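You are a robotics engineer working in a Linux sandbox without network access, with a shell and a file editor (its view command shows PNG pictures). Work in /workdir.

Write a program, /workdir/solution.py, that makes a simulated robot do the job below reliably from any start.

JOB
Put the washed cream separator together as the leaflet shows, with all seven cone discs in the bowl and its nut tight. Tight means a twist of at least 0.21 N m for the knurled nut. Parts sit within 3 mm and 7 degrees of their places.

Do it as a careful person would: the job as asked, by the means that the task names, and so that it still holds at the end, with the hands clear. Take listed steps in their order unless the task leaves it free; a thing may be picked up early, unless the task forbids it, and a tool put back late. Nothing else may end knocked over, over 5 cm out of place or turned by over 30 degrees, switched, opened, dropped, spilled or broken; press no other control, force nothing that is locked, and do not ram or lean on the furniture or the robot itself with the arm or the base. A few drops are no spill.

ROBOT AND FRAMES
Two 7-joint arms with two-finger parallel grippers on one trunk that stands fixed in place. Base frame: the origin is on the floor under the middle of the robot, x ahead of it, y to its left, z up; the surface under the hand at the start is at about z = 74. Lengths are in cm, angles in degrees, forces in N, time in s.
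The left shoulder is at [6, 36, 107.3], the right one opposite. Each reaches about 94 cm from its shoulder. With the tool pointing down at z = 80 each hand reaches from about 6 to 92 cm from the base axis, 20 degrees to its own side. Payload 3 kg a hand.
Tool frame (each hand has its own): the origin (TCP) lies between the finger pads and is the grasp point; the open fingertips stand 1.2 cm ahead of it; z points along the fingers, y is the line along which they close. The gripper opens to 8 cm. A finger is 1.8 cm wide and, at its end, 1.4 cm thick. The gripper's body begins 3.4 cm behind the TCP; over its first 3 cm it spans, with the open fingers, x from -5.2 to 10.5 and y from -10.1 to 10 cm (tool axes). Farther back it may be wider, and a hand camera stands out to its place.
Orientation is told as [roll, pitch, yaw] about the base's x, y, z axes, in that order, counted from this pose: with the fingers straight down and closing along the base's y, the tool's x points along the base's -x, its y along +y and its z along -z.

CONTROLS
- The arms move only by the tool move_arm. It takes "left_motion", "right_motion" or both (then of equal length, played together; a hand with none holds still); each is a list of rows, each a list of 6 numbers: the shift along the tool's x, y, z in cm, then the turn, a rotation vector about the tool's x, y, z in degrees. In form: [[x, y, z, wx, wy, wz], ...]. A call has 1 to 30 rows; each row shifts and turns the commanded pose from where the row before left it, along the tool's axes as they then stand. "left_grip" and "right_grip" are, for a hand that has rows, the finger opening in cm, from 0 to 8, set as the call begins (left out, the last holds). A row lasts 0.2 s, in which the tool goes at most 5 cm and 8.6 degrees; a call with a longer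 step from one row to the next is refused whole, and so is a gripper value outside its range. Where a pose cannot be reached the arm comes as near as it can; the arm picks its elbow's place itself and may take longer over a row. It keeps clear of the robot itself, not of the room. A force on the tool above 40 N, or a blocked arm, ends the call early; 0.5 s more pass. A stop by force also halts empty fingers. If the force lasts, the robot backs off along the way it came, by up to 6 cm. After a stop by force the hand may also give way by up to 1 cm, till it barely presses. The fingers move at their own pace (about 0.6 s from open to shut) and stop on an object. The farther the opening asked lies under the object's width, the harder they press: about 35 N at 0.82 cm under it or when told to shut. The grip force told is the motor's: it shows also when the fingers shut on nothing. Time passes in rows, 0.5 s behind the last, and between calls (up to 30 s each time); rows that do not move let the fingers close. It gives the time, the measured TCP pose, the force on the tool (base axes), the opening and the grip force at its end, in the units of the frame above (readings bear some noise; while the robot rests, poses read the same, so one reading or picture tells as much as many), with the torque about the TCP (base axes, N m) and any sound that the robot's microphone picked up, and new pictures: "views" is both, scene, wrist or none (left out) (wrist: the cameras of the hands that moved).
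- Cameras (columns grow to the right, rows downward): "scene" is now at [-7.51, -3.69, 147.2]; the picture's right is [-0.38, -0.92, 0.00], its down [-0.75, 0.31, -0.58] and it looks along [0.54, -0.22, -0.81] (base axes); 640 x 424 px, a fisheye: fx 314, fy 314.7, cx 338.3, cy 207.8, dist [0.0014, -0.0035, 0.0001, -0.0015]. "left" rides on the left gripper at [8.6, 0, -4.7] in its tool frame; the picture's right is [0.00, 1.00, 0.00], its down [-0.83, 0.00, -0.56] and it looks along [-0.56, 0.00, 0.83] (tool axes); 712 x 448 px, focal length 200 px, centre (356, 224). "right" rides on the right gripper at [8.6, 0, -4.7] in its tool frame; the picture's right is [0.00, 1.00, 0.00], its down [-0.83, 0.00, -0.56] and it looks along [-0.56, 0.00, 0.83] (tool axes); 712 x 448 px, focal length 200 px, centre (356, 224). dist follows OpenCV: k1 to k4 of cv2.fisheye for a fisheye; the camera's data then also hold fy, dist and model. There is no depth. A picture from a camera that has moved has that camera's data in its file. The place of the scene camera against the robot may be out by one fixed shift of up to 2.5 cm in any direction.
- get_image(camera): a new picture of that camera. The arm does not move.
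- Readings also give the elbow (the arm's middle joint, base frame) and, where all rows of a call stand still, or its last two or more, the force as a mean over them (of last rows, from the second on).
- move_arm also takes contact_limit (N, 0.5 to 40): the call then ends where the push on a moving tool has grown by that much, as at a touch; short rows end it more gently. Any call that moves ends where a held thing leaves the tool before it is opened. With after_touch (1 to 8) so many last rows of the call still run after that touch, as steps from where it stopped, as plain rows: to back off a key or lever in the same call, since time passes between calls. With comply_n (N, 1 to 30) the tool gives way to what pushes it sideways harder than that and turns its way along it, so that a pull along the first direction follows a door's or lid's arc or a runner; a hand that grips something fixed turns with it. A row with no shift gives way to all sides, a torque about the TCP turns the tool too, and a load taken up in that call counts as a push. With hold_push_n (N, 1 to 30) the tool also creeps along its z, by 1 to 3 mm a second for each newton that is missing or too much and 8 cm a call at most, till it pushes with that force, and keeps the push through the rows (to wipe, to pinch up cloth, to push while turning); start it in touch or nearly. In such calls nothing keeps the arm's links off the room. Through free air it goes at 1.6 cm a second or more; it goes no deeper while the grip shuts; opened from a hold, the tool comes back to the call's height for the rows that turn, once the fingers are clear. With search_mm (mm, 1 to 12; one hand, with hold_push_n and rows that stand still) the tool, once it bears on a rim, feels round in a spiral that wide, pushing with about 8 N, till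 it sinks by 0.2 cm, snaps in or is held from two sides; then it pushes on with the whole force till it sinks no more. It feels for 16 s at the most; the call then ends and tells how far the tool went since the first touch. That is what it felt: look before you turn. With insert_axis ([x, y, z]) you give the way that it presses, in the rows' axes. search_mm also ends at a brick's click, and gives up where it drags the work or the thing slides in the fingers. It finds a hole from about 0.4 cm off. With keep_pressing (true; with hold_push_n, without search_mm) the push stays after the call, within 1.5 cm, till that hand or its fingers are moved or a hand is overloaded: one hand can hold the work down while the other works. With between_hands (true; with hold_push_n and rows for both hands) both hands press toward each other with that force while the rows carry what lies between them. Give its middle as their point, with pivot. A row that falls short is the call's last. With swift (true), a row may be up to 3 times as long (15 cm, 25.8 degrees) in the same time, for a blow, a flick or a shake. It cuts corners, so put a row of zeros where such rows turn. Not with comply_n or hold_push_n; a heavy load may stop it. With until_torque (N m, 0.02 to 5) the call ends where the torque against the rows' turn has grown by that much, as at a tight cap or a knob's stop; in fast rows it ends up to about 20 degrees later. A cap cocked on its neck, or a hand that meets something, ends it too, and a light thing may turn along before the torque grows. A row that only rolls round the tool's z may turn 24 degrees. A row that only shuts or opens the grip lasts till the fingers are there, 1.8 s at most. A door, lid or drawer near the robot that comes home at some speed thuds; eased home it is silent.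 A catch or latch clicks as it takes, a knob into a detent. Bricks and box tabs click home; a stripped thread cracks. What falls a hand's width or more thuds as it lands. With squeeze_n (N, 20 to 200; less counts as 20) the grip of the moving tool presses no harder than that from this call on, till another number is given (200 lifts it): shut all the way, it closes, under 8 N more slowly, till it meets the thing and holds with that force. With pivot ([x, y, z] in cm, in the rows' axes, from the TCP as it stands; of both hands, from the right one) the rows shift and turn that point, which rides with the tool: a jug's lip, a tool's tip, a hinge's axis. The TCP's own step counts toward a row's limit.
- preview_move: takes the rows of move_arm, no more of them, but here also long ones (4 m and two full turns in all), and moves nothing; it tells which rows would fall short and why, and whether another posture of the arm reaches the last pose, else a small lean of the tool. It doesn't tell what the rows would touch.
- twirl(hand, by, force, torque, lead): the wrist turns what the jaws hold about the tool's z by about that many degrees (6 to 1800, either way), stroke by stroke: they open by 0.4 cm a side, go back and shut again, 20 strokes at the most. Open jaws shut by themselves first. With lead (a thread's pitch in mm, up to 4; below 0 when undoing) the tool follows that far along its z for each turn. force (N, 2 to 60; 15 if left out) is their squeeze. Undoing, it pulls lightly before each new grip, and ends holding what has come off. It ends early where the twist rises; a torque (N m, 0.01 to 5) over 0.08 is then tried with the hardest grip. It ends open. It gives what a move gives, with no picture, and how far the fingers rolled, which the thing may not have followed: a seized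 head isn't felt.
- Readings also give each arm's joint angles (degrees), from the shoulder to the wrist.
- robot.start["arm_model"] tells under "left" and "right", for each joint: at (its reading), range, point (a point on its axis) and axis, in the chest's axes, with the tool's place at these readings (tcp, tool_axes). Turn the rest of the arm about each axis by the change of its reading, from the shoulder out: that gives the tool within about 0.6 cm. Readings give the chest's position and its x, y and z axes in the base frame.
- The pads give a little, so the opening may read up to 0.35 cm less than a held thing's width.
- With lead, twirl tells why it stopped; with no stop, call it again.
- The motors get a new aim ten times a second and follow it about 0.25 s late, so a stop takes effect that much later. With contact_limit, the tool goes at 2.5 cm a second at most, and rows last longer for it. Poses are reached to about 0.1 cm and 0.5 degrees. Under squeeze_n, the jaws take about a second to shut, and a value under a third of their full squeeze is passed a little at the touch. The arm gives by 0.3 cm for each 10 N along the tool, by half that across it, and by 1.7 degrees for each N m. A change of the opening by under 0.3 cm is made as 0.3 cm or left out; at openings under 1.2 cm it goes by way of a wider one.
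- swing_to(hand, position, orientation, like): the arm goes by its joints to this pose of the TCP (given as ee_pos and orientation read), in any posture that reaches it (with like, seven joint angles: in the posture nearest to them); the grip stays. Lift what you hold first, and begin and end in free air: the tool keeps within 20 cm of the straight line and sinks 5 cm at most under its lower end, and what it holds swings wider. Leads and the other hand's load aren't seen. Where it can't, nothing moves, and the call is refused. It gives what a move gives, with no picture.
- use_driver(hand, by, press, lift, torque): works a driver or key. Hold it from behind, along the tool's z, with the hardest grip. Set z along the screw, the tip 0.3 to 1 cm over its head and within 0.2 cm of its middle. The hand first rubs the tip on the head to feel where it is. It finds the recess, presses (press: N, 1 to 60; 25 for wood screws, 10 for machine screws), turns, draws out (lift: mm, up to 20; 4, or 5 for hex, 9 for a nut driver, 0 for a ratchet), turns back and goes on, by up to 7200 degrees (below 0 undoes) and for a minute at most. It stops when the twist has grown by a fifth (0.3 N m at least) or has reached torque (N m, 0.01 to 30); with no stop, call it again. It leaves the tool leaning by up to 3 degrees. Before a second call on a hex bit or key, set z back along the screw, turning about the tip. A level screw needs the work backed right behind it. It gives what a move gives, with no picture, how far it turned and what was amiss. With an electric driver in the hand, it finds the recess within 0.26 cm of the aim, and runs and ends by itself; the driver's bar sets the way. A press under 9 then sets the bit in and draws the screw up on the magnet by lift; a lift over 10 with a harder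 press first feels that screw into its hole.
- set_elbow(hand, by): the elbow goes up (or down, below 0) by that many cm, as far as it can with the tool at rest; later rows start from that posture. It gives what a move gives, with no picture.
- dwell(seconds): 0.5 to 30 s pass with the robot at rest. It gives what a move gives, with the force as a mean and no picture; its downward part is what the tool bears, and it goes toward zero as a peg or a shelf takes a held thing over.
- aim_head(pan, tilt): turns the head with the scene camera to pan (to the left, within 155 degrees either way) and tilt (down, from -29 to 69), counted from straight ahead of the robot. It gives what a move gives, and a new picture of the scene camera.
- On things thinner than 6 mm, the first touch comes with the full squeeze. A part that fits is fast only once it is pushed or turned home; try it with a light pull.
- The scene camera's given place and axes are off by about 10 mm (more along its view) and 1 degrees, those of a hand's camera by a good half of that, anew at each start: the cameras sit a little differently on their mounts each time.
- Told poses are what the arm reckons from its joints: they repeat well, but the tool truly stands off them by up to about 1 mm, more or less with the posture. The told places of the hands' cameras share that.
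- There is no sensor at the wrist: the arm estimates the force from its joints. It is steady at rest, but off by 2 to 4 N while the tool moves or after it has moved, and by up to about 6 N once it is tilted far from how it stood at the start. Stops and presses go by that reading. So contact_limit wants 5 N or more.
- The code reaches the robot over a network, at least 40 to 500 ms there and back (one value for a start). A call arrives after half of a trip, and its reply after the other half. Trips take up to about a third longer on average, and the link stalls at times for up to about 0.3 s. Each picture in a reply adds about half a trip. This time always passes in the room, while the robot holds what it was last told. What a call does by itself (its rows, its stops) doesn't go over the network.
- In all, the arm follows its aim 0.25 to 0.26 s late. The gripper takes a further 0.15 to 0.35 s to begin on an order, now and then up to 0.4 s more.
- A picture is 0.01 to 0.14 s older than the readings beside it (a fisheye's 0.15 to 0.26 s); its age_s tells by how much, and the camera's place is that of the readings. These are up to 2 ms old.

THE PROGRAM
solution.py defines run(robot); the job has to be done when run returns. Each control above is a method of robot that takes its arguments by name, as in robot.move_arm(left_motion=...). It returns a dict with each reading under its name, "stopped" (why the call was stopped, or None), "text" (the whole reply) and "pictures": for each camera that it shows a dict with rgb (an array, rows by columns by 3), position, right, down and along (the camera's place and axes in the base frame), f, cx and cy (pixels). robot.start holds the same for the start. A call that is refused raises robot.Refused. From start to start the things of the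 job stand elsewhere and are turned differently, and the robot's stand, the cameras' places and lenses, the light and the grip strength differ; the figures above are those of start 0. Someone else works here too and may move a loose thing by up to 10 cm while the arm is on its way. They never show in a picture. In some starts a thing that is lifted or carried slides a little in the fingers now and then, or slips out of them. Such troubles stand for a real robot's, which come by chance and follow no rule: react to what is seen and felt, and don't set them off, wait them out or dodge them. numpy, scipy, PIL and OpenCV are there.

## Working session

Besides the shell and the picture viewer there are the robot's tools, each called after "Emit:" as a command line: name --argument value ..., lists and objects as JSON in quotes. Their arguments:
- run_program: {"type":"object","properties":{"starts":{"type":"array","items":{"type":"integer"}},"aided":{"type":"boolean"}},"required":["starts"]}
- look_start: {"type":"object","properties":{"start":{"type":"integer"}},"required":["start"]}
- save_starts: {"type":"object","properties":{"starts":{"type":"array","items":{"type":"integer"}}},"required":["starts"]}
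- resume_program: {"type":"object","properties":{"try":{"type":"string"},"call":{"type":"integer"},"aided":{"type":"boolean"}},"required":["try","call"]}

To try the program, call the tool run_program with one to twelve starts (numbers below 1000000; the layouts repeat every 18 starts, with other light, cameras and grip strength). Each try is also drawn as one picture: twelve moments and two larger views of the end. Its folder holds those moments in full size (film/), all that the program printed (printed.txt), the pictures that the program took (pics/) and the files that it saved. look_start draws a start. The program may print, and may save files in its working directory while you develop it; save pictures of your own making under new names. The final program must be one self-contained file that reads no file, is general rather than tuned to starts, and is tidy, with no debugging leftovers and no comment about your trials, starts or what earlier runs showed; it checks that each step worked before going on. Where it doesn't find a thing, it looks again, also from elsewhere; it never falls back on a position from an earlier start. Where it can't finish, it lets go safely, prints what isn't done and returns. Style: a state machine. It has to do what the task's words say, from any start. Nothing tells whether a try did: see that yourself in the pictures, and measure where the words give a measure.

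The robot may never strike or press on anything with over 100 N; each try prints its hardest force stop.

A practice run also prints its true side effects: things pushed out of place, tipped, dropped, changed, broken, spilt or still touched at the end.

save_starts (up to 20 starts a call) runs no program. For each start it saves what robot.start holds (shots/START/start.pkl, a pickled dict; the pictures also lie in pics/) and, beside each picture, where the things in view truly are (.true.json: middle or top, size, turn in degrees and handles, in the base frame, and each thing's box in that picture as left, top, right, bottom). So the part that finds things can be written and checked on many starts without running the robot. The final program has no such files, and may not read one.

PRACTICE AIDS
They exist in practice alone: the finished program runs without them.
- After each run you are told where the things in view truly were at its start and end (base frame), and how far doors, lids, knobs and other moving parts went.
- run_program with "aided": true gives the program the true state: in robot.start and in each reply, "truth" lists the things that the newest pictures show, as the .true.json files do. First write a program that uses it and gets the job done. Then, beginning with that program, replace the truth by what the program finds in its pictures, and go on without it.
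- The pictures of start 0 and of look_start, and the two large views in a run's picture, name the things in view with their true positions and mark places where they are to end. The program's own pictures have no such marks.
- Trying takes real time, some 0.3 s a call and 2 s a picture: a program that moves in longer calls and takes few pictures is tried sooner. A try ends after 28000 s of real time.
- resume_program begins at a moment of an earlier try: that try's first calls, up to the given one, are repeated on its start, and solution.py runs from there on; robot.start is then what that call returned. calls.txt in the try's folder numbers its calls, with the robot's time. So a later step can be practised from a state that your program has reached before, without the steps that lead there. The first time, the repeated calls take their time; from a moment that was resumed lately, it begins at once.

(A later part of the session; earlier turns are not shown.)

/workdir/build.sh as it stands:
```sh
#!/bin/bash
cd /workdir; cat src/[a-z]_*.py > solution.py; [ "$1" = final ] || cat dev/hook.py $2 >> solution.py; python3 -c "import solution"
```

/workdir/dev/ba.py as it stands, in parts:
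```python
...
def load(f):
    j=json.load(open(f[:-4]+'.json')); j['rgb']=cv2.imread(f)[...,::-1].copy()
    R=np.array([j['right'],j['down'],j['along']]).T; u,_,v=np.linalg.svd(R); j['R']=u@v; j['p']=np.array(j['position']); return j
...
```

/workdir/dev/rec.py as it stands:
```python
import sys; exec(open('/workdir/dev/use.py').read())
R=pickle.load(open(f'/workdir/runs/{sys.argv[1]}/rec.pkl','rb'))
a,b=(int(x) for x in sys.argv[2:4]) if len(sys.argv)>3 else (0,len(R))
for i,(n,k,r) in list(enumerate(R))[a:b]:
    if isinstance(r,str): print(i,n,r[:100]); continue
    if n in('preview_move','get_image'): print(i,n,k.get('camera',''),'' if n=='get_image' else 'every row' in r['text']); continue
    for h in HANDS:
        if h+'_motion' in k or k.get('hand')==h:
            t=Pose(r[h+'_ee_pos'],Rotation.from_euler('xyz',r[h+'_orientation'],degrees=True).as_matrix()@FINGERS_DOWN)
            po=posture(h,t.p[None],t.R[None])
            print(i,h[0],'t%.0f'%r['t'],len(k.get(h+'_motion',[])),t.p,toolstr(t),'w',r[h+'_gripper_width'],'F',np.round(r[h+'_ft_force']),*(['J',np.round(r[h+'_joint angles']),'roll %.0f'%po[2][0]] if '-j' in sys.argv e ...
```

View /workdir/pics/m.png

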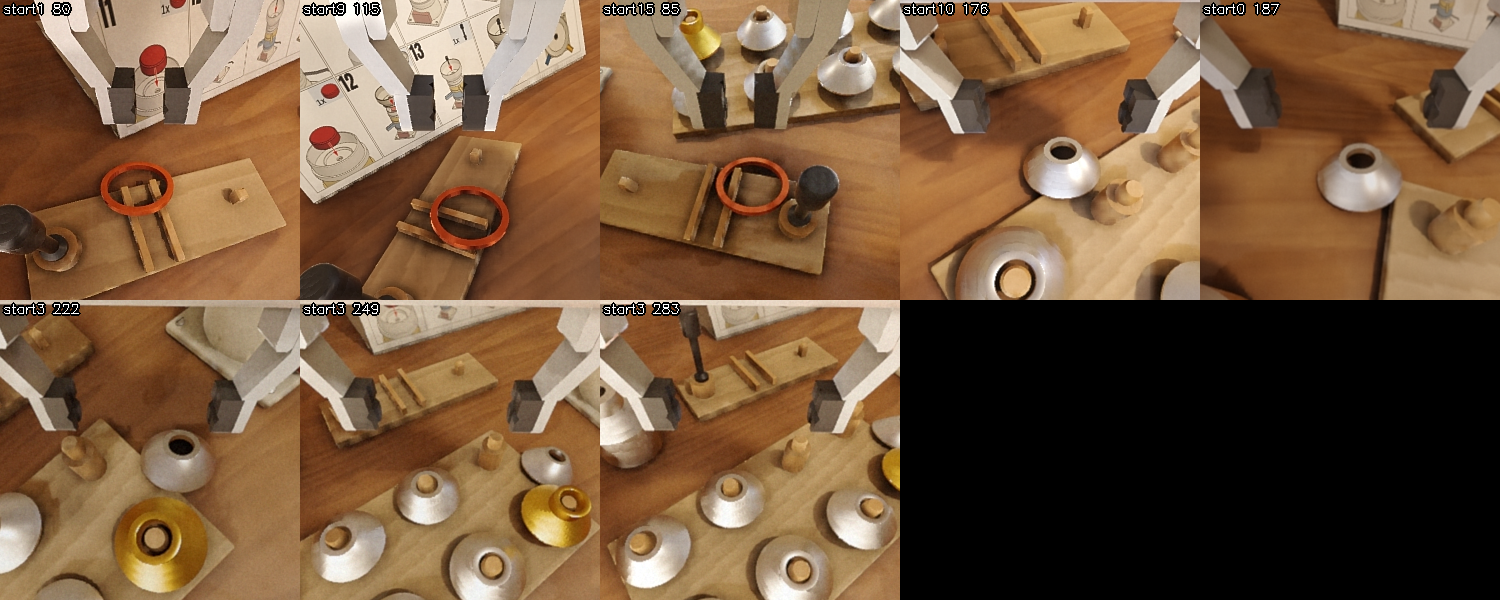

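```bash
cd /workdir; export OMP_NUM_THREADS=1; python3 dev/rec.py 028_start1 580 589 | cut -c1-110; python3 dev/rec.py 028_start12 391 399 | cut -c1-110; sed -n '/STEP 17/,$p' runs/023_start51/log.txt | grep -n "TOUCH\|STEP" | sed -E 's/ +/ /g' | cut -c1-110; python3 - <<'EOF'
import pickle
for n,a,b in ((12,340,420),):
    R=pickle.load(open(f'/workdir/runs/028_start{n}/rec.pkl','rb'))
    for i in range(a,min(b,len(R))):
        r=R[i][2]
        if not isinstance(r,str) and r.get('pictures'): print(i,[(t['name'][-6:],t['centre'],t['yaw'],t['tilt']) for t in r['truth'] if t['name'] in('milk vat','milk spout','cream spout')])
R=pickle.load(open('/workdir/runs/028_start1/rec.pkl','rb')); print(R[586][2]['text'][-400:])
calls=[R[i][1] for i in (584,585,586)]
open('/workdir/dev/x_hit.py','w').write('''
CALLS=%r
def run(robot):
    def show(tag,r):
        tr=[(t['name'][-4:],t['centre'],t['tilt']) for t in robot.get_image(camera='left')['truth'] if t['name'] in('milk vat','milk spout','vat stopper')]
        print(tag,r['left_ee_pos'],r['left_ft_force'],r['left_gripper_width'],(r['stopped'] or '')[:20],tr)
    robot.move_arm(**CALLS[0]); show('a',robot.move_arm(**CALLS[1]))
    row=CALLS[2]['left_motion'][0]
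    for i in range(11):
        r=robot.move_arm(left_motion=[[x/3 for x in row]]*3); show(i,r)
        if r['stopped'] or abs(r['left_ft_force'][2])>30: break
'''%calls)
EOF
sed -n 583,586p runs/028_start1/calls.txt; ./build.sh dev dev/x_hit.py
```

```text
580 l t970 16 [ 55.6   -2.02 100.6 ] -37/1 w 1.68 F [-1.  0. -1.] {'contact_limit': 6} , as far along as the t
581 l t971 1 [ 55.59  -2.04 101.03] -37/1 w 1.68 F [-2.  0. -1.]  
582 l t972 1 [ 55.79  -1.79 101.03] -37/0 w 1.68 F [-2. -0. -1.] {'contact_limit': 7.0} 
583 l t973 16 [ 55.73  -1.77 100.6 ] -37/0 w 1.68 F [-1.  0. -0.] {'contact_limit': 6} , as far along as the t
584 l t974 1 [ 55.75  -1.77 101.02] -37/0 w 1.68 F [-1.  0. -1.]  
585 l t975 1 [ 55.51  -1.78 100.97] -37/1 w 1.68 F [-1.  0. -1.] {'contact_limit': 7.0} 
586 l t977 16 [ 55.49  -1.88 101.03] -37/0 w 1.73 F [-2. -2.  7.] {'contact_limit': 6} , as far along as the t
587 l t978 1 [ 55.54  -1.76 102.1 ] -37/1 w 1.73 F [-0.  0. -1.]  
588 get_image left 
391 l t808 3 [ 60.8  -16.96 101.14] -45/8 w 1.68 F [-1. -0. -2.] {'contact_limit': 7.0} 
392 l t810 17 [ 60.84 -16.97 100.32] -45/8 w 1.68 F [ 1.  0. -0.] {'contact_limit': 6} , as far along as the t
393 get_image left 
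394 l t817 25 [ 60.86 -17.04  99.12] -45/8 w 1.68 F [-4.  1. 20.] {'contact_limit': 31} 
395 get_image left 
396 l t819 2 [ 60.87 -17.04  99.12] -45/8 w 1.68 F [-4.  1. 20.]  
397 l t821 1 [ 60.95 -17.07  99.1 ] -45/8 w 3.18 F [ 0. -1. -1.] {'left_grip': 3.2} 
398 l t822 4 [ 60.94 -16.97 103.9 ] -45/8 w 3.18 F [ 0. -0. -1.] {'left_grip': 3.2} 
1:STEP 17 stopper try 1 #331 t 723 real 1819 right across [58.85 14.18 75.06] 45/0 23/0 cost 1.14 
13:STEP 17 stopper try 2 #394 t 833 real 1960 left across [56.38 11.93 76.06] 82/46 -90/52 cost 37.73 ASIDE [5
15: #401 move_arm [57.03 18.86 75.92] w 4.00 stopped in row 5 (left hand): TOUCH 
17: #407 move_arm [58.92 14.76 83.5 ] w 1.65 stopped in row 6 (left hand): TOUCH 
18: #410 move_arm [58.88 14.92 83.53] w 1.65 stopped in row 6 (left hand): TOUCH 
19: #413 move_arm [58.97 14.62 83.54] w 1.65 stopped in row 5 (left hand): TOUCH 
20: #416 move_arm [58.8 14.82 83.5 ] w 1.65 stopped in row 6 (left hand): TOUCH 
21: #419 move_arm [59.07 14.75 82.02] w 1.65 stopped in row 16 (left hand): TOUCH 
23:STEP 17 stopper try 3 #423 t 882 real 2017 left across [58.87 14.21 75.09] -22/0 -52/0 cost 1.82 
27: #434 move_arm [ 50.93 -16.9 100.66] w 1.68 stopped in row 8 (left hand): TOUCH 
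28: #437 move_arm [ 50.85 -16.75 100.68] w 1.68 stopped in row 7 (left hand): TOUCH 
29: #440 move_arm [ 51.01 -16.99 100.39] w 1.68 stopped in row 9 (left hand): TOUCH 
344 [(' spout', [59.3, -15.3, 82.7], 134.0, 0), (' spout', [59.3, -18.8, 87.1], -135.0, 0), ('lk vat', [81.5, -52.6, 77.1], -148.0, 0)]
345 [(' spout', [59.3, -15.3, 82.7], 134.0, 0), (' spout', [59.3, -18.8, 87.1], -135.0, 0), ('lk vat', [81.5, -52.6, 77.1], -148.0, 0)]
348 [(' spout', [59.3, -15.3, 82.7], 134.0, 0), (' spout', [59.3, -18.8, 87.1], -135.0, 0), ('lk vat', [81.5, -52.6, 77.1], -148.0, 0)]
353 [(' spout', [59.3, -15.3, 82.7], 134.0, 0), (' spout', [59.3, -18.8, 87.1], -135.0, 0), ('lk vat', [61.3, -17.0, 96.5], -154.0, 1)]
358 [(' spout', [59.3, -15.3, 82.7], 134.0, 0), (' spout', [59.3, -18.8, 87.1], -135.0, 0), ('lk vat', [60.9, -17.0, 94.4], -154.0, 0)]
359 [(' spout', [59.3, -15.3, 82.7], 134.0, 0), (' spout', [59.3, -18.8, 87.1], -135.0, 0), ('lk vat', [60.9, -17.0, 94.4], -154.0, 0)]
363 [(' spout', [59.3, -15.3, 82.7], 134.0, 0), (' spout', [59.3, -18.8, 87.1], -135.0, 0), ('lk vat', [60.9, -17.0, 94.4], -154.0, 0)]
368 [(' spout', [59.3, -15.3, 82.7], 134.0, 0), (' spout', [59.3, -18.8, 87.1], -135.0, 0), ('lk vat', [60.9, -17.0, 94.4], -154.0, 0)]
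371 [(' spout', [59.3, -15.3, 82.7], 134.0, 0), (' spout', [59.3, -18.8, 87.1], -135.0, 0), ('lk vat', [60.9, -17.0, 94.4], -154.0, 0)]
390 [(' spout', [59.3, -15.3, 82.7], 134.0, 0), (' spout', [59.3, -18.8, 87.1], -135.0, 0), ('lk vat', [60.9, -17.0, 94.4], -154.0, 0)]
393 [(' spout', [59.3, -15.3, 82.7], 134.0, 0), (' spout', [59.3, -18.8, 87.1], -135.0, 0), ('lk vat', [60.9, -17.0, 94.4], -154.0, 0)]
395 [(' spout', [59.1, -15.5, 82.7], 140.0, 0), (' spout', [58.9, -18.5, 87.1], -149.0, 0), ('lk vat', [61.2, -17.3, 94.4], -158.0, 0)]
399 [(' spout', [59.1, -15.5, 82.7], 140.0, 0), (' spout', [58.9, -18.5, 87.1], -149.0, 0), ('lk vat', [61.2, -17.3, 94.4], -158.0, 0)]
400 [(' spout', [59.1, -15.5, 82.7], 140.0, 0), (' spout', [58.9, -18.5, 87.1], -149.0, 0), ('lk vat', [61.2, -17.3, 94.4], -158.0, 0)]
403 [(' spout', [59.1, -15.5, 82.7], 140.0, 0), (' spout', [58.9, -18.5, 87.1], -149.0, 0), ('lk vat', [61.2, -17.3, 94.4], -158.0, 0)]
406 [(' spout', [59.1, -15.5, 82.7], 140.0, 0), (' spout', [58.9, -18.5, 87.1], -149.0, 0), ('lk vat', [61.2, -17.3, 94.4], -158.0, 0)]
415 [(' spout', [59.1, -15.5, 82.7], 140.0, 0), (' spout', [59.3, -19.0, 87.1], -134.0, 0), ('lk vat', [61.1, -17.4, 94.4], -145.0, 0)]
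]
right_elbow: [-9.61, -22.48, 132.6]
left joints allow a turn about the tool's z of: [240.0, -110.0]
chest position: [-0.04, -0.01, 107.31]
chest axes: [[1.0, 0.0, 0.0006], [0.0, 1.0, 0.0], [-0.0006, 0.0, 1.0]]
head pan, tilt: [5.3, 52.0]
stopped in row 7 (left hand): the force on the tool changed by as much as was asked; the commanded pose now lies on the row's line, as far along as the tool got
583 973.3 s move_arm
584 974.2 s move_arm
585 975.1 s move_arm
586 977.1 s move_arm
```

Emit:
resume_program --try "028_start1" --call 583 --aided true

```text
start 1: the program ran to its end; ended at 992 s after 25 calls; force stops 0; side effects: separator tap is still touched; picture: runs/029_start1/film.png
truly, at the start (base frame, cm): bowl base middle [45.5, -3.4, 78.6], turned 160.0 degrees; rubber ring middle [67.6, 22.8, 76.1], turned -99.0 degrees; cone disc middle [52.8, 32.0, 77.0], turned -89.0 degrees; cone disc middle [52.9, 24.8, 77.0], turned -89.0 degrees; cone disc middle [53.0, 17.6, 77.0], turned -89.0 degrees; cone disc middle [53.1, 10.4, 77.0], turned -89.0 degrees; cone disc middle [45.2, 31.9, 77.0], turned -89.0 degrees; cone disc middle [45.3, 24.7, 77.0], turned -89.0 degrees; cone disc middle [45.4, 17.5, 77.0], turned -89.0 degrees; necked disc middle [45.5, 10.3, 77.4], turned -89.0 degrees; bowl hood middle [63.7, 40.6, 77.0], turned -91.0 degrees; milk spout middle [62.7, -20.6, 76.8], turned -139.0 degrees; cream spout middle [48.4, -20.9, 76.2], turned -123.0 degrees; float chamber middle [57.7, -37.7, 75.7], turned 90.0 degrees; float middle [69.7, -2.1, 74.8], turned 68.0 degrees; milk vat middle [74.0, -42.3, 77.1], turned -112.0 degrees
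truly, at the end (base frame, cm): cone disc middle [65.6, 21.9, 76.2], turned -165.0 degrees; cone disc middle [63.5, 17.1, 75.8], turned -88.0 degrees; cone disc middle [45.2, 31.9, 77.0], turned -89.0 degrees; cone disc middle [45.3, 24.7, 77.0], turned -89.0 degrees; necked disc middle [45.5, 10.3, 77.4], turned -89.0 degrees; bowl hood middle [63.7, 40.6, 77.0], turned -91.0 degrees; milk spout middle [54.2, -0.2, 82.7], turned 135.0 degrees; cream spout middle [54.3, -3.8, 87.1], turned -136.0 degrees; float chamber middle [56.0, -2.0, 90.3], turned -176.0 degrees; float middle [69.7, -2.1, 74.8], turned 68.0 degrees; milk vat middle [56.0, -2.0, 94.4], turned -73.0 degrees; vat stopper middle [55.5, -1.8, 97.5], turned -128.0 degrees; knurled nut middle [48.0, 38.8, 74.6], turned -128.0 degrees; draining board middle [49.2, 21.2, 76.2], turned -89.0 degrees; separator leaflet middle [88.2, 1.9, 87.3], turned -83.0 degrees; small draining board middle [67.8, 22.3, 75.3], turned -99.0 degrees
a [55.48, -1.78, 100.98] [-1.2, 0.3, -1.0] 1.68  [('pout', [54.2, -0.2, 82.7], 0), (' vat', [55.9, -2.0, 94.4], 0)]
0 [55.5, -1.79, 100.91] [-1.0, 0.6, -1.3] 1.68  [('pout', [54.2, -0.2, 82.7], 0), (' vat', [55.9, -2.0, 94.4], 0)]
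1 [55.51, -1.78, 100.67] [-1.7, 0.3, 0.1] 1.68  [('pout', [54.2, -0.2, 82.7], 0), (' vat', [55.9, -2.0, 94.4], 0)]
2 [55.51, -1.78, 100.59] [-1.6, 0.7, 0.7] 1.68  [('pout', [54.2, -0.2, 82.7], 0), (' vat', [55.9, -2.0, 94.4], 0)]
3 [55.51, -1.79, 100.59] [-2.2, 0.9, 4.2] 1.68  [('pout', [54.2, -0.2, 82.7], 0), (' vat', [55.9, -2.0, 94.4], 0)]
4 [55.52, -1.8, 100.59] [-2.6, 1.7, 6.3] 1.68  [('pout', [54.2, -0.2, 82.7], 0), (' vat', [55.9, -2.0, 94.4], 0)]
5 [55.52, -1.79, 100.59] [-2.5, 0.0, 9.6] 1.68  [('pout', [54.2, -0.2, 82.7], 0), (' vat', [56.0, -2.0, 94.4], 0)]
6 [55.54, -1.81, 100.59] [-3.2, 2.0, 11.9] 1.68  [('pout', [54.2, -0.2, 82.7], 0), (' vat', [56.0, -2.0, 94.4], 0)]
7 [55.54, -1.81, 100.59] [-3.4, 1.1, 15.5] 1.68  [('pout', [54.2, -0.2, 82.7], 0), (' vat', [56.0, -2.0, 94.4], 0)]
8 [55.53, -1.81, 100.59] [-1.6, 1.5, 17.2] 1.68  [('pout', [54.2, -0.2, 82.7], 0), (' vat', [56.0, -2.0, 94.4], 0)]
9 [55.54, -1.82, 100.59] [-2.0, 1.7, 21.0] 1.68  [('pout', [54.2, -0.2, 82.7], 0), (' vat', [56.0, -2.0, 94.4], 0)]
10 [55.54, -1.83, 100.59] [-2.0, 1.9, 22.8] 1.68  [('pout', [54.2, -0.2, 82.7], 0), (' vat', [56.0, -2.0, 94.4], 0)]
```

```bash
cd /workdir && ls && wc -l src/*.py && cat build.sh && cat src/d_scene.py
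```

```text
build.sh
dev
pics
runs
shots
solution.py
src
start0
tab.py
   128 src/a_geometry.py
   194 src/b_shapes.py
   331 src/c_vision.py
   367 src/d_scene.py
   356 src/e_plan.py
   183 src/f_arms.py
   568 src/g_job.py
  2127 total
#!/bin/bash
cd /workdir; cat src/[a-z]_*.py > solution.py; [ "$1" = final ] || cat dev/hook.py $2 >> solution.py; python3 -c "import solution"
# ---------------------------------------------------------------------------- the scene

SEEN = 0.3


def column(pose, half, radius, top, bore=-np.inf):
    """An obstacle that stands on the table: a rounded box or a tube, as one row of numbers."""
    return [*pose.p[:2], *pose.R[:2, 0], *half, radius, bore, top]


def columns_of(thing):
    """A few columns that cover a thing in its present pose; a casing's wall is a tube."""
    pose, shape = thing.pose, thing.shape
    radii, heights = np.vstack([shape.outline, np.mean(shape.sides, 1)]).T
    centres = pose(np.outer(heights, UP))
    tops = centres[:, 2] + radii * np.sin(np.radians(pose.tilt))
    wall = (thing.kind in CASINGS and pose.tilt < 3) & (radii > 4.5) & (heights > 1.5)
    bores = np.where(wall, radii - 0.32, -np.inf)
    kept = []
    for i in np.argsort(-tops - radii):
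        if not any(tops[j] > tops[i] - 0.2 and bores[j] <= bores[i] + 0.4
                   and radii[j] + 0.2 > radii[i] + length(centres[i, :2] - centres[j, :2])
                   for j in kept):
            kept.append(i)
    columns = [column(Pose(centres[i]), (0, 0), radii[i], tops[i], bores[i]) for i in kept]
    if thing.kind in SPOUT_YAW:
        for point in pose(lattice([5.9, 7.1, 8.3, 9.5], [0], [3.5])):
            columns.append(column(Pose(point), (0, 0), 1.1, point[2]))
    if thing.kind == "drive":
        columns += [column(pose, (6.2, 6.6), 0, TABLE + 0.8),
                    column(pose @ Pose([-5.2, 0, 0]), (0.8, 3.2), 0, TABLE + 3.4)]
    return columns


def clearance(balls, columns):
    """Distance from each ball (x, y, z, radius) to the nearest of the columns."""
    nearest = np.full(balls.shape[:-1], 50.0, np.float32)
    px, py, pz, size = np.moveaxis(balls.astype(np.float32), -1, 0)
    for x, y, cos, sin, half_x, half_y, radius, bore, top in np.array(columns, np.float32):
        a = abs((px - x) * cos + (py - y) * sin) - half_x
        b = abs((py - y) * cos - (px - x) * sin) - half_y
        aside = outside(a, b)
        nearest = np.minimum(nearest, outside(np.maximum(aside - radius, bore - aside), pz - top))
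    return nearest - size


def outside(a, b):
    """Signed distance to a corner, given the signed distances to its two faces."""
    return np.where((a > 0) & (b > 0), np.sqrt(a * a + b * b), np.maximum(a, b))


def best_pose(views, kind, poses, shifts=NO_SHIFT, scenery=()):
    """The pose and shift under which the views show the kind best."""
    scores = np.array([likeness(views, SHAPES[kind], pose, shifts, scenery, 150) for pose in poses])
    i, j = np.unravel_index(scores.argmax(), scores.shape)
    return poses[i].shifted(shifts[j])


def nearest_views(views, point, count=5):
    seeing = [view for view in views if view.sees(point + lattice([-2, 2], [-2, 2], [2])).any()]
    return sorted(seeing, key=lambda view: length(view.pose.p - point))[:count]


def fitted(views, thing, reaches, scenery):
    """The thing, fitted to the edges in the views and scored."""
    adjust(views, [thing], reaches, scenery)
    thing.score = likeness(views, thing.shape, thing.pose, scenery=scenery)[0]
    return thing


def refit(views, thing, reach, scenery):
    """The thing as the views show it, within a reach of where it was believed to be."""
    pose = thing.pose
    for half, step in ((reach, 0.15), (0.15, 0.05)):
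        shifts = lattice(span(half, step), span(half, step), [0])
        pose = best_pose(views, thing.kind, [pose], shifts, scenery)
    if thing.kind == "base" or pose.tilt > 3:
        return fitted(views, Thing(thing.kind, pose, (1, 1, 0.3, 4, 4, 5)), (3, 2, 2, 1.5), scenery)
    return fitted(views, Thing(thing.kind, pose), (2, 1.5, 1.5), scenery)


def refit_held(views, thing, tool, scenery):
    """A thing in the fingers, where it may have slid or swung between the pads."""
    swung = [tool @ Pose(R=turn([0, pitch, 0])) @ tool.inverse() @ thing.pose
             for pitch in span(24, 3)]
    down = lattice([0], [0], np.arange(-1.6, -0.2, 0.08))
    anywhere = lattice(span(1.2, 0.12), span(0.1, 0.1), span(1.2, 0.12)) @ tool.R.T
    best = None
    for poses, shifts, margin in (([thing.pose], NO_SHIFT, 0), ([thing.pose], down, 0.05),
                                  (swung, NO_SHIFT, 0.05), (swung, anywhere, 0.12)):
        pose = best_pose(views, thing.kind, poses, shifts, scenery)
        found = fitted(views, Thing(thing.kind, pose, (0.1, 0.1, 0.04, 1, 2, 1), tool),
                       (4, 3, 2, 1.5), scenery)
        if not best or found.score > max(SEEN, best.score + margin):
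            best = found
    return best


def refit_seated(views, thing, scenery):
    """A thing on the stack, where it may have stuck above its seat."""
    play = 0.3 if thing.kind == "float" else 0.03
    shifts = np.vstack([lattice(span(3 * play, 0.2), span(3 * play, 0.2), np.arange(-0.6, 4, 0.08)),
                        lattice(*[span(0.36 * (thing.kind in CASINGS), 0.06)] * 2, [0])])
    pose = best_pose(views, thing.kind, [thing.pose], shifts, scenery)
    if thing.kind in SPOUT_YAW:
        pose = best_yaw(views, Thing(thing.kind, pose), span(60, 2)).pose
    return fitted(views, Thing(thing.kind, pose, (play, play, 0.3, 3, 3, 3)), (3, 2, 1.5, 1.5),
                  scenery)


def fit_anyhow(views, kind, middle, scenery):
    """A thing of a kind that lies near a point in any attitude."""
    shape = SHAPES[kind]
    half = 0.9 + 0.15 * max(2 * shape.radius, shape.height)
    coarse, fine = (lattice(*[span(reach, reach / count)] * 3)
                    for reach, count in ((half, 5), (half / 5, 2)))
    hits = []
    for R in tilted(range(0, 91 if kind in REVERSIBLE else 181, 15)):
        pose = Pose(middle - R[:, 2] * shape.height / 2, R)
        pose = pose.shifted(max(0, TABLE - shape.lowest(pose)[2]) * UP)
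        shifts = coarse[shape.lowest(pose)[2] + coarse[:, 2] > TABLE - 0.5]
        scores = likeness(views, shape, pose, shifts, scenery, 70)
        hits.append((scores.max(), pose.shifted(shifts[scores.argmax()])))
    found = []
    for _, pose in sorted(hits, key=lambda hit: -hit[0])[:8] + hits[:1]:
        for reaches in ((6, 4, 4, 3, 2), (3, 2, 1.5)):
            pose = best_pose(views, kind, [pose], fine, scenery)
            frame = Pose(pose(shape.height / 2 * UP))
            thing = fitted(views, Thing(kind, pose, (1, 1, 1, 9, 9, 9), frame), reaches, scenery)
            if kind in SPOUT_YAW:
                thing = best_yaw(views, thing, span(180, 4))
            pose = thing.pose
        found.append(thing)
    best = max(found, key=lambda thing: thing.score)
    level = Pose(best.middle - shape.height / 2 * UP, spin(best.pose.yaw))
    level = fitted(views, Thing(kind, level, (1, 1, 1, 0.1, 0.1, 5)), (3, 2, 1.5), scenery)
    return level if best.pose.tilt < 10 and level.score > best.score - 0.04 else best


def yaw_scores(views, thing, yaws, scenery=()):
    """How well a thing's straight edges match the views when it is turned by each of the yaws."""
    shape = thing.shape
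    if thing.kind in CHANNELS:
        shape, scenery = CHANNELS[thing.kind], [thing, *scenery]
    return np.array([likeness(views, shape, thing.pose @ Pose(R=spin(yaw)), NO_SHIFT, scenery,
                              2000)[0] for yaw in yaws])


def best_yaw(views, thing, yaws):
    """The thing, turned about its axis so that its straight edges match the views."""
    near = nearest_views(views, thing.pose.p, 6)
    pose = thing.pose @ Pose(R=spin(yaws[yaw_scores(near, thing, yaws).argmax()]))
    return fitted(near, Thing(thing.kind, pose), (3, 2, 1.5), ())


def spout_turn(views, spout, scenery):
    """How far a spout's channel is seen turned from the spout's pose; NaN if it isn't seen."""
    yaws = span(180, 1.5)
    scores = yaw_scores(views, spout, yaws, scenery)
    return yaws[scores.argmax()] if scores.max() > SEEN else np.nan


class Scene:
    """Where everything stands: the drive, the loose parts, the stack and the furniture."""

    def __init__(self):
        self.drive = self.holder = None
        self.loose, self.stack = [], []
        self.boards, self.pegs, self.furniture = [], [], []

    @property
    def things(self):
        return [self.drive] + self.stack + self.loose

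    def others(self, thing):
        return [other for other in self.things if other is not thing]

    def columns(self, things):
        fixed = self.boards + self.pegs + self.furniture
        return fixed + [row for thing in things for row in columns_of(thing)]

    def seat(self, step):
        """Where the part of a step belongs: on its carrier, as near the axis as the play allows."""
        kind, height = STEPS[step]
        drive = self.drive.pose
        carriers = [drive] + [thing.pose for thing in self.stack if thing.kind in CASINGS]
        aside = (carriers[-1].p - drive.p) * [1, 1, 0]
        play = 0 if kind == "stopper" else min(0.09, length(aside))
        return Pose(drive.p + aside - play * unit(aside) + height * UP,
                    spin(drive.yaw + SPOUT_YAW.get(kind, 0)))

    def at_step(self, step, without):
        """The scene as it will be when a later step begins."""
        future = copy.copy(self)
        future.stack = [Thing(STEPS[i][0], self.seat(i)) for i in range(step)]
        left = [kind for kind, _ in STEPS[step:]]
        future.loose = [t for t in self.loose if t.kind in left and t is not without]
        return future

    def on_stack(self, pose):
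        return length((pose.p - self.drive.pose.p)[:2]) < 5 and pose.p[2] > TABLE + 4

    def on_table(self, points, margin):
        local = self.drive.pose.local(points)
        return (abs(local[..., :2] - [11.7, 0]) < np.array([35.5, 66.3]) - margin).all(-1)

    def table_area(self):
        corners = self.drive.pose(lattice([-24, 40], [-66, 66], [0]))
        return list(zip(corners.min(0), corners.max(0) - 1))[:2]

    def missing(self):
        """The kinds of the parts that have not been found."""
        wanted = [kind for kind, _ in STEPS]
        for thing in self.loose + self.stack:
            wanted.remove(thing.kind)
        return wanted

    def find_drive(self, views):
        """Find the drive in either camera's views; tells whether it is there."""
        for own in by_camera(views):
            for found in search(own, "drive", [Pose(TABLE * UP)], ((30, 90), (-54, 42)))[:1]:
                if found.score > (self.drive.score if self.drive else 0.35):
                    self.drive = best_yaw(own, found, span(42, 3))
                    self.find_furniture(own)
        return bool(self.drive)

    def find_parts(self, views):
        """Find the parts on the draining boards, and from them the boards; then the rest."""
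        self.loose = []
        self.take_matches(views, RACK_HEIGHT.items())
        if not set(self.missing()) & set(RACK_HEIGHT):
            self.place_boards()
            kinds = self.missing()
            self.take_matches(views, [(kind, 0) for kind in kinds]
                              + [(kind, BOARD) for kind in kinds if SHAPES[kind].radius < 4])
        return not self.missing()

    def take_matches(self, views, rests):
        """Search for kinds at their heights; where two claim one place, the better match wins."""
        matches = [thing for kind, height in rests
                   for thing in search(views, kind, [Pose((TABLE + height) * UP)],
                                       self.table_area(), 10 if kind == "disc" else 4)
                   if height != BOARD or self.ground(thing.pose.p) > TABLE]
        for thing in sorted(matches, key=lambda thing: -thing.score):
            if thing.score > 0.2 and thing.kind in self.missing() and self.has_room_for(thing):
                spout = thing.kind in SPOUT_YAW
                self.loose.append(best_yaw(views, thing, span(180, 3)) if spout else thing)

    def ground(self, points):
        """Height of the table or the board under a point (or points)."""
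        balls = np.insert(points * [1, 1, 0] + TABLE * UP, 3, 0, axis=-1)
        return TABLE + BOARD * (clearance(balls, self.boards) < 0.5)

    def has_room_for(self, thing):
        return all(length((thing.middle - other.middle)[:2])
                   > 0.7 * (thing.shape.radius + other.shape.radius) for other in self.things)

    def knows(self, thing):
        """Whether a match is only a second sight of a known thing."""
        reach = 0.22 if self.on_stack(thing.pose) else 1.0
        return any(length(thing.middle - other.middle) < reach for other in self.things
                   if other.shape.colour == thing.shape.colour)

    def vanished(self, view, things):
        """Those of the things that the view ought to show clearly, and doesn't."""
        shifts, gone = lattice(span(0.45, 0.15), span(0.45, 0.15), [0]), []
        for thing in things:
            shape, pose, others = thing.shape, thing.pose, self.others(thing)
            if (length(pose.p - view.pose.p) < 35
                    and view.sees(view.edges(shape, pose)[0], others).mean() > 0.7
                    and likeness([view], shape, pose, shifts, others).max() < 0.2):
                gone.append(thing)
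        return gone

    def sightings(self, views, kind, area):
        """Points at which a lost part may be: by its outline at rest, then by its colour."""
        shape, middles = SHAPES[kind], []
        rests = [shape.resting(R, TABLE + height) for height in (0, BOARD)
                 for R in tilted((0, *FALLEN_TILTS.get(kind, ())))]
        rests += [Pose((TABLE + RACK_HEIGHT[kind]) * UP)] if kind in RACK_HEIGHT else []
        for thing in search(views, kind, rests, area, 14):
            if (thing.score > 0.2 and self.has_room_for(thing) and self.on_table(thing.middle, 1)
                    and clearance(np.append(thing.middle, 0), self.furniture) > 0
                    and all(length(thing.middle - middle) > 3 for middle in middles)):
                middles.append(thing.middle)
        yield from middles[:2]
        yield from self.strays(views, kind)

    def strays(self, views, kind):
        """Middles of the patches of a kind's colour that no known thing accounts for."""
        shape, drive = SHAPES[kind], self.drive.pose
        points = drive(np.vstack([
            lattice(np.arange(-24, 40, 0.6), span(66, 0.6), np.arange(0.4, 6.5, 0.7)),
            lattice(span(7, 0.6), span(7, 0.6), np.arange(6.7, 26, 0.7))]))
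        votes = np.zeros(len(points))
        for view in views:
            colour, seen = view.read(view.tint(shape.colour, True), points, NO_SHIFT)
            votes += seen[0] & (colour[0] > 0.6)
        points = points[votes > 1]
        points = points[clearance(np.insert(points, 3, 0, axis=1), self.furniture) > 0.5]
        votes, vetoes = np.zeros((2, len(points)))
        for view in views:
            colour, seen = view.read(view.tint(shape.colour, True), points, NO_SHIFT)
            seen = seen[0] & (length(points - view.pose.p) < 55)
            known = view.read(view.cover(self.things), points, NO_SHIFT)[0][0] > 0
            votes += (seen & ~known) * ramp(colour[0], 0.4, 1)
            vetoes += seen & ~known & (colour[0] < 0.3)
        points = points[(votes > 1.5) & (votes > 5 * vetoes)]
        size, middles = np.hypot(shape.radius, shape.height / 2), []
        points = points[thin_out(points, 4000)]
        while len(points) > 5 and len(middles) < 2:
            neighbours = cKDTree(points).query_ball_point(points, size, return_length=True)
            middle = points[neighbours.argmax()]
            for _ in range(3):
                middle = points[length(points - middle) < 1.6 * size].mean(0)
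            middles.append(middle)
            points = points[length(points - middle) > 1.6 * size]
        return middles

    def calibrate(self, views):
        """Fit the cameras' mounts and the places of all things to one another."""
        mounts = [own[0].mount for own in by_camera(views)]
        for drifts in ([], [view.drift for view in views]):
            offsets = mounts + drifts + [thing.offset for thing in self.things]
            adjust(views, self.things, (3, 2, 1.5, 1.5), offsets=offsets)
            self.loose = [refit(nearest_views(views, thing.pose.p), thing, 0.5, self.others(thing))
                          for thing in self.loose]

    def register(self, view):
        """Correct a view for the arm's small errors, by the drive and what stands on it."""
        marks = [self.drive] + [t for t in self.stack if t.kind not in ("ring", "disc", "float")]
        view.drift = Offset([0.05, 0.05, 0.015, 0.03, 0.03, 0.03])
        scenery = [thing for thing in self.things if thing not in marks]
        adjust([view], marks, (2.5, 2, 1.5), scenery, [view.drift])

    def refit_top(self, view):
        """Measure anew where the top part of the stack stands within its play."""
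        top = self.stack[-1]
        found = refit([view], top, 0.6, self.others(top))
        if found.score > SEEN:
            self.stack[-1] = Thing(top.kind, Pose(found.pose.at_height(top.pose.p[2]).p))

    def place_boards(self):
        pegs = np.array([thing.pose.p for thing in self.loose if thing.kind in ("disc", "neck")])
        centre, size, yaw = cv2.minAreaRect(pegs[:, :2].astype(np.float32))
        ring, stopper = (next(thing.pose.p for thing in self.loose if thing.kind == kind)
                         for kind in ("ring", "stopper"))
        self.holder = Pose(stopper)
        large = Pose([*centre, 0], spin(yaw))
        small = Pose(ring + 1.2 * unit(ring - stopper), spin(bearing(ring - stopper) + 90))
        self.boards = [column(large, np.array(size) / 2 + 3.7, 0, TABLE + BOARD),
                       column(small, (3.8, 10.6), 0, TABLE + BOARD)]
        self.pegs = [column(Pose(peg), (0, 0), 0.8, TABLE + 4.5) for peg in pegs]
        self.pegs += [column(Pose(stopper), (0, 0), 1.4, TABLE + 2.7),
                      column(small @ Pose([0, -6.4, 0]), (0, 0), 0.7, TABLE + 2.3)]

    def find_furniture(self, views):
        """Place the leaflet and the two walls beside the table."""
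        poses = [self.drive.pose @ Pose([26, 0, 0], spin(yaw)) for yaw in span(24, 1.5)]
        pose = best_pose(views, "leaflet", poses, lattice(span(14, 0.35), span(24, 8), [0]))
        pose = best_pose(views, "leaflet", [pose], lattice([0], span(20, 0.3), [0]) @ pose.R.T)
        self.furniture = [column(pose @ Pose([(x + 17) / 2, 0, 0]), ((17 - x) / 2, 21.1), 0,
                                 TABLE + 3.1 + x * 1.73) for x in np.arange(0, 15, 1.5)]
        self.furniture += [column(self.drive.pose @ Pose([0, 77, 0]), (80, 10), 0, WALL_TOP),
                           column(self.drive.pose @ Pose([58, 0, 0]), (10, 80), 0, WALL_TOP)]
```

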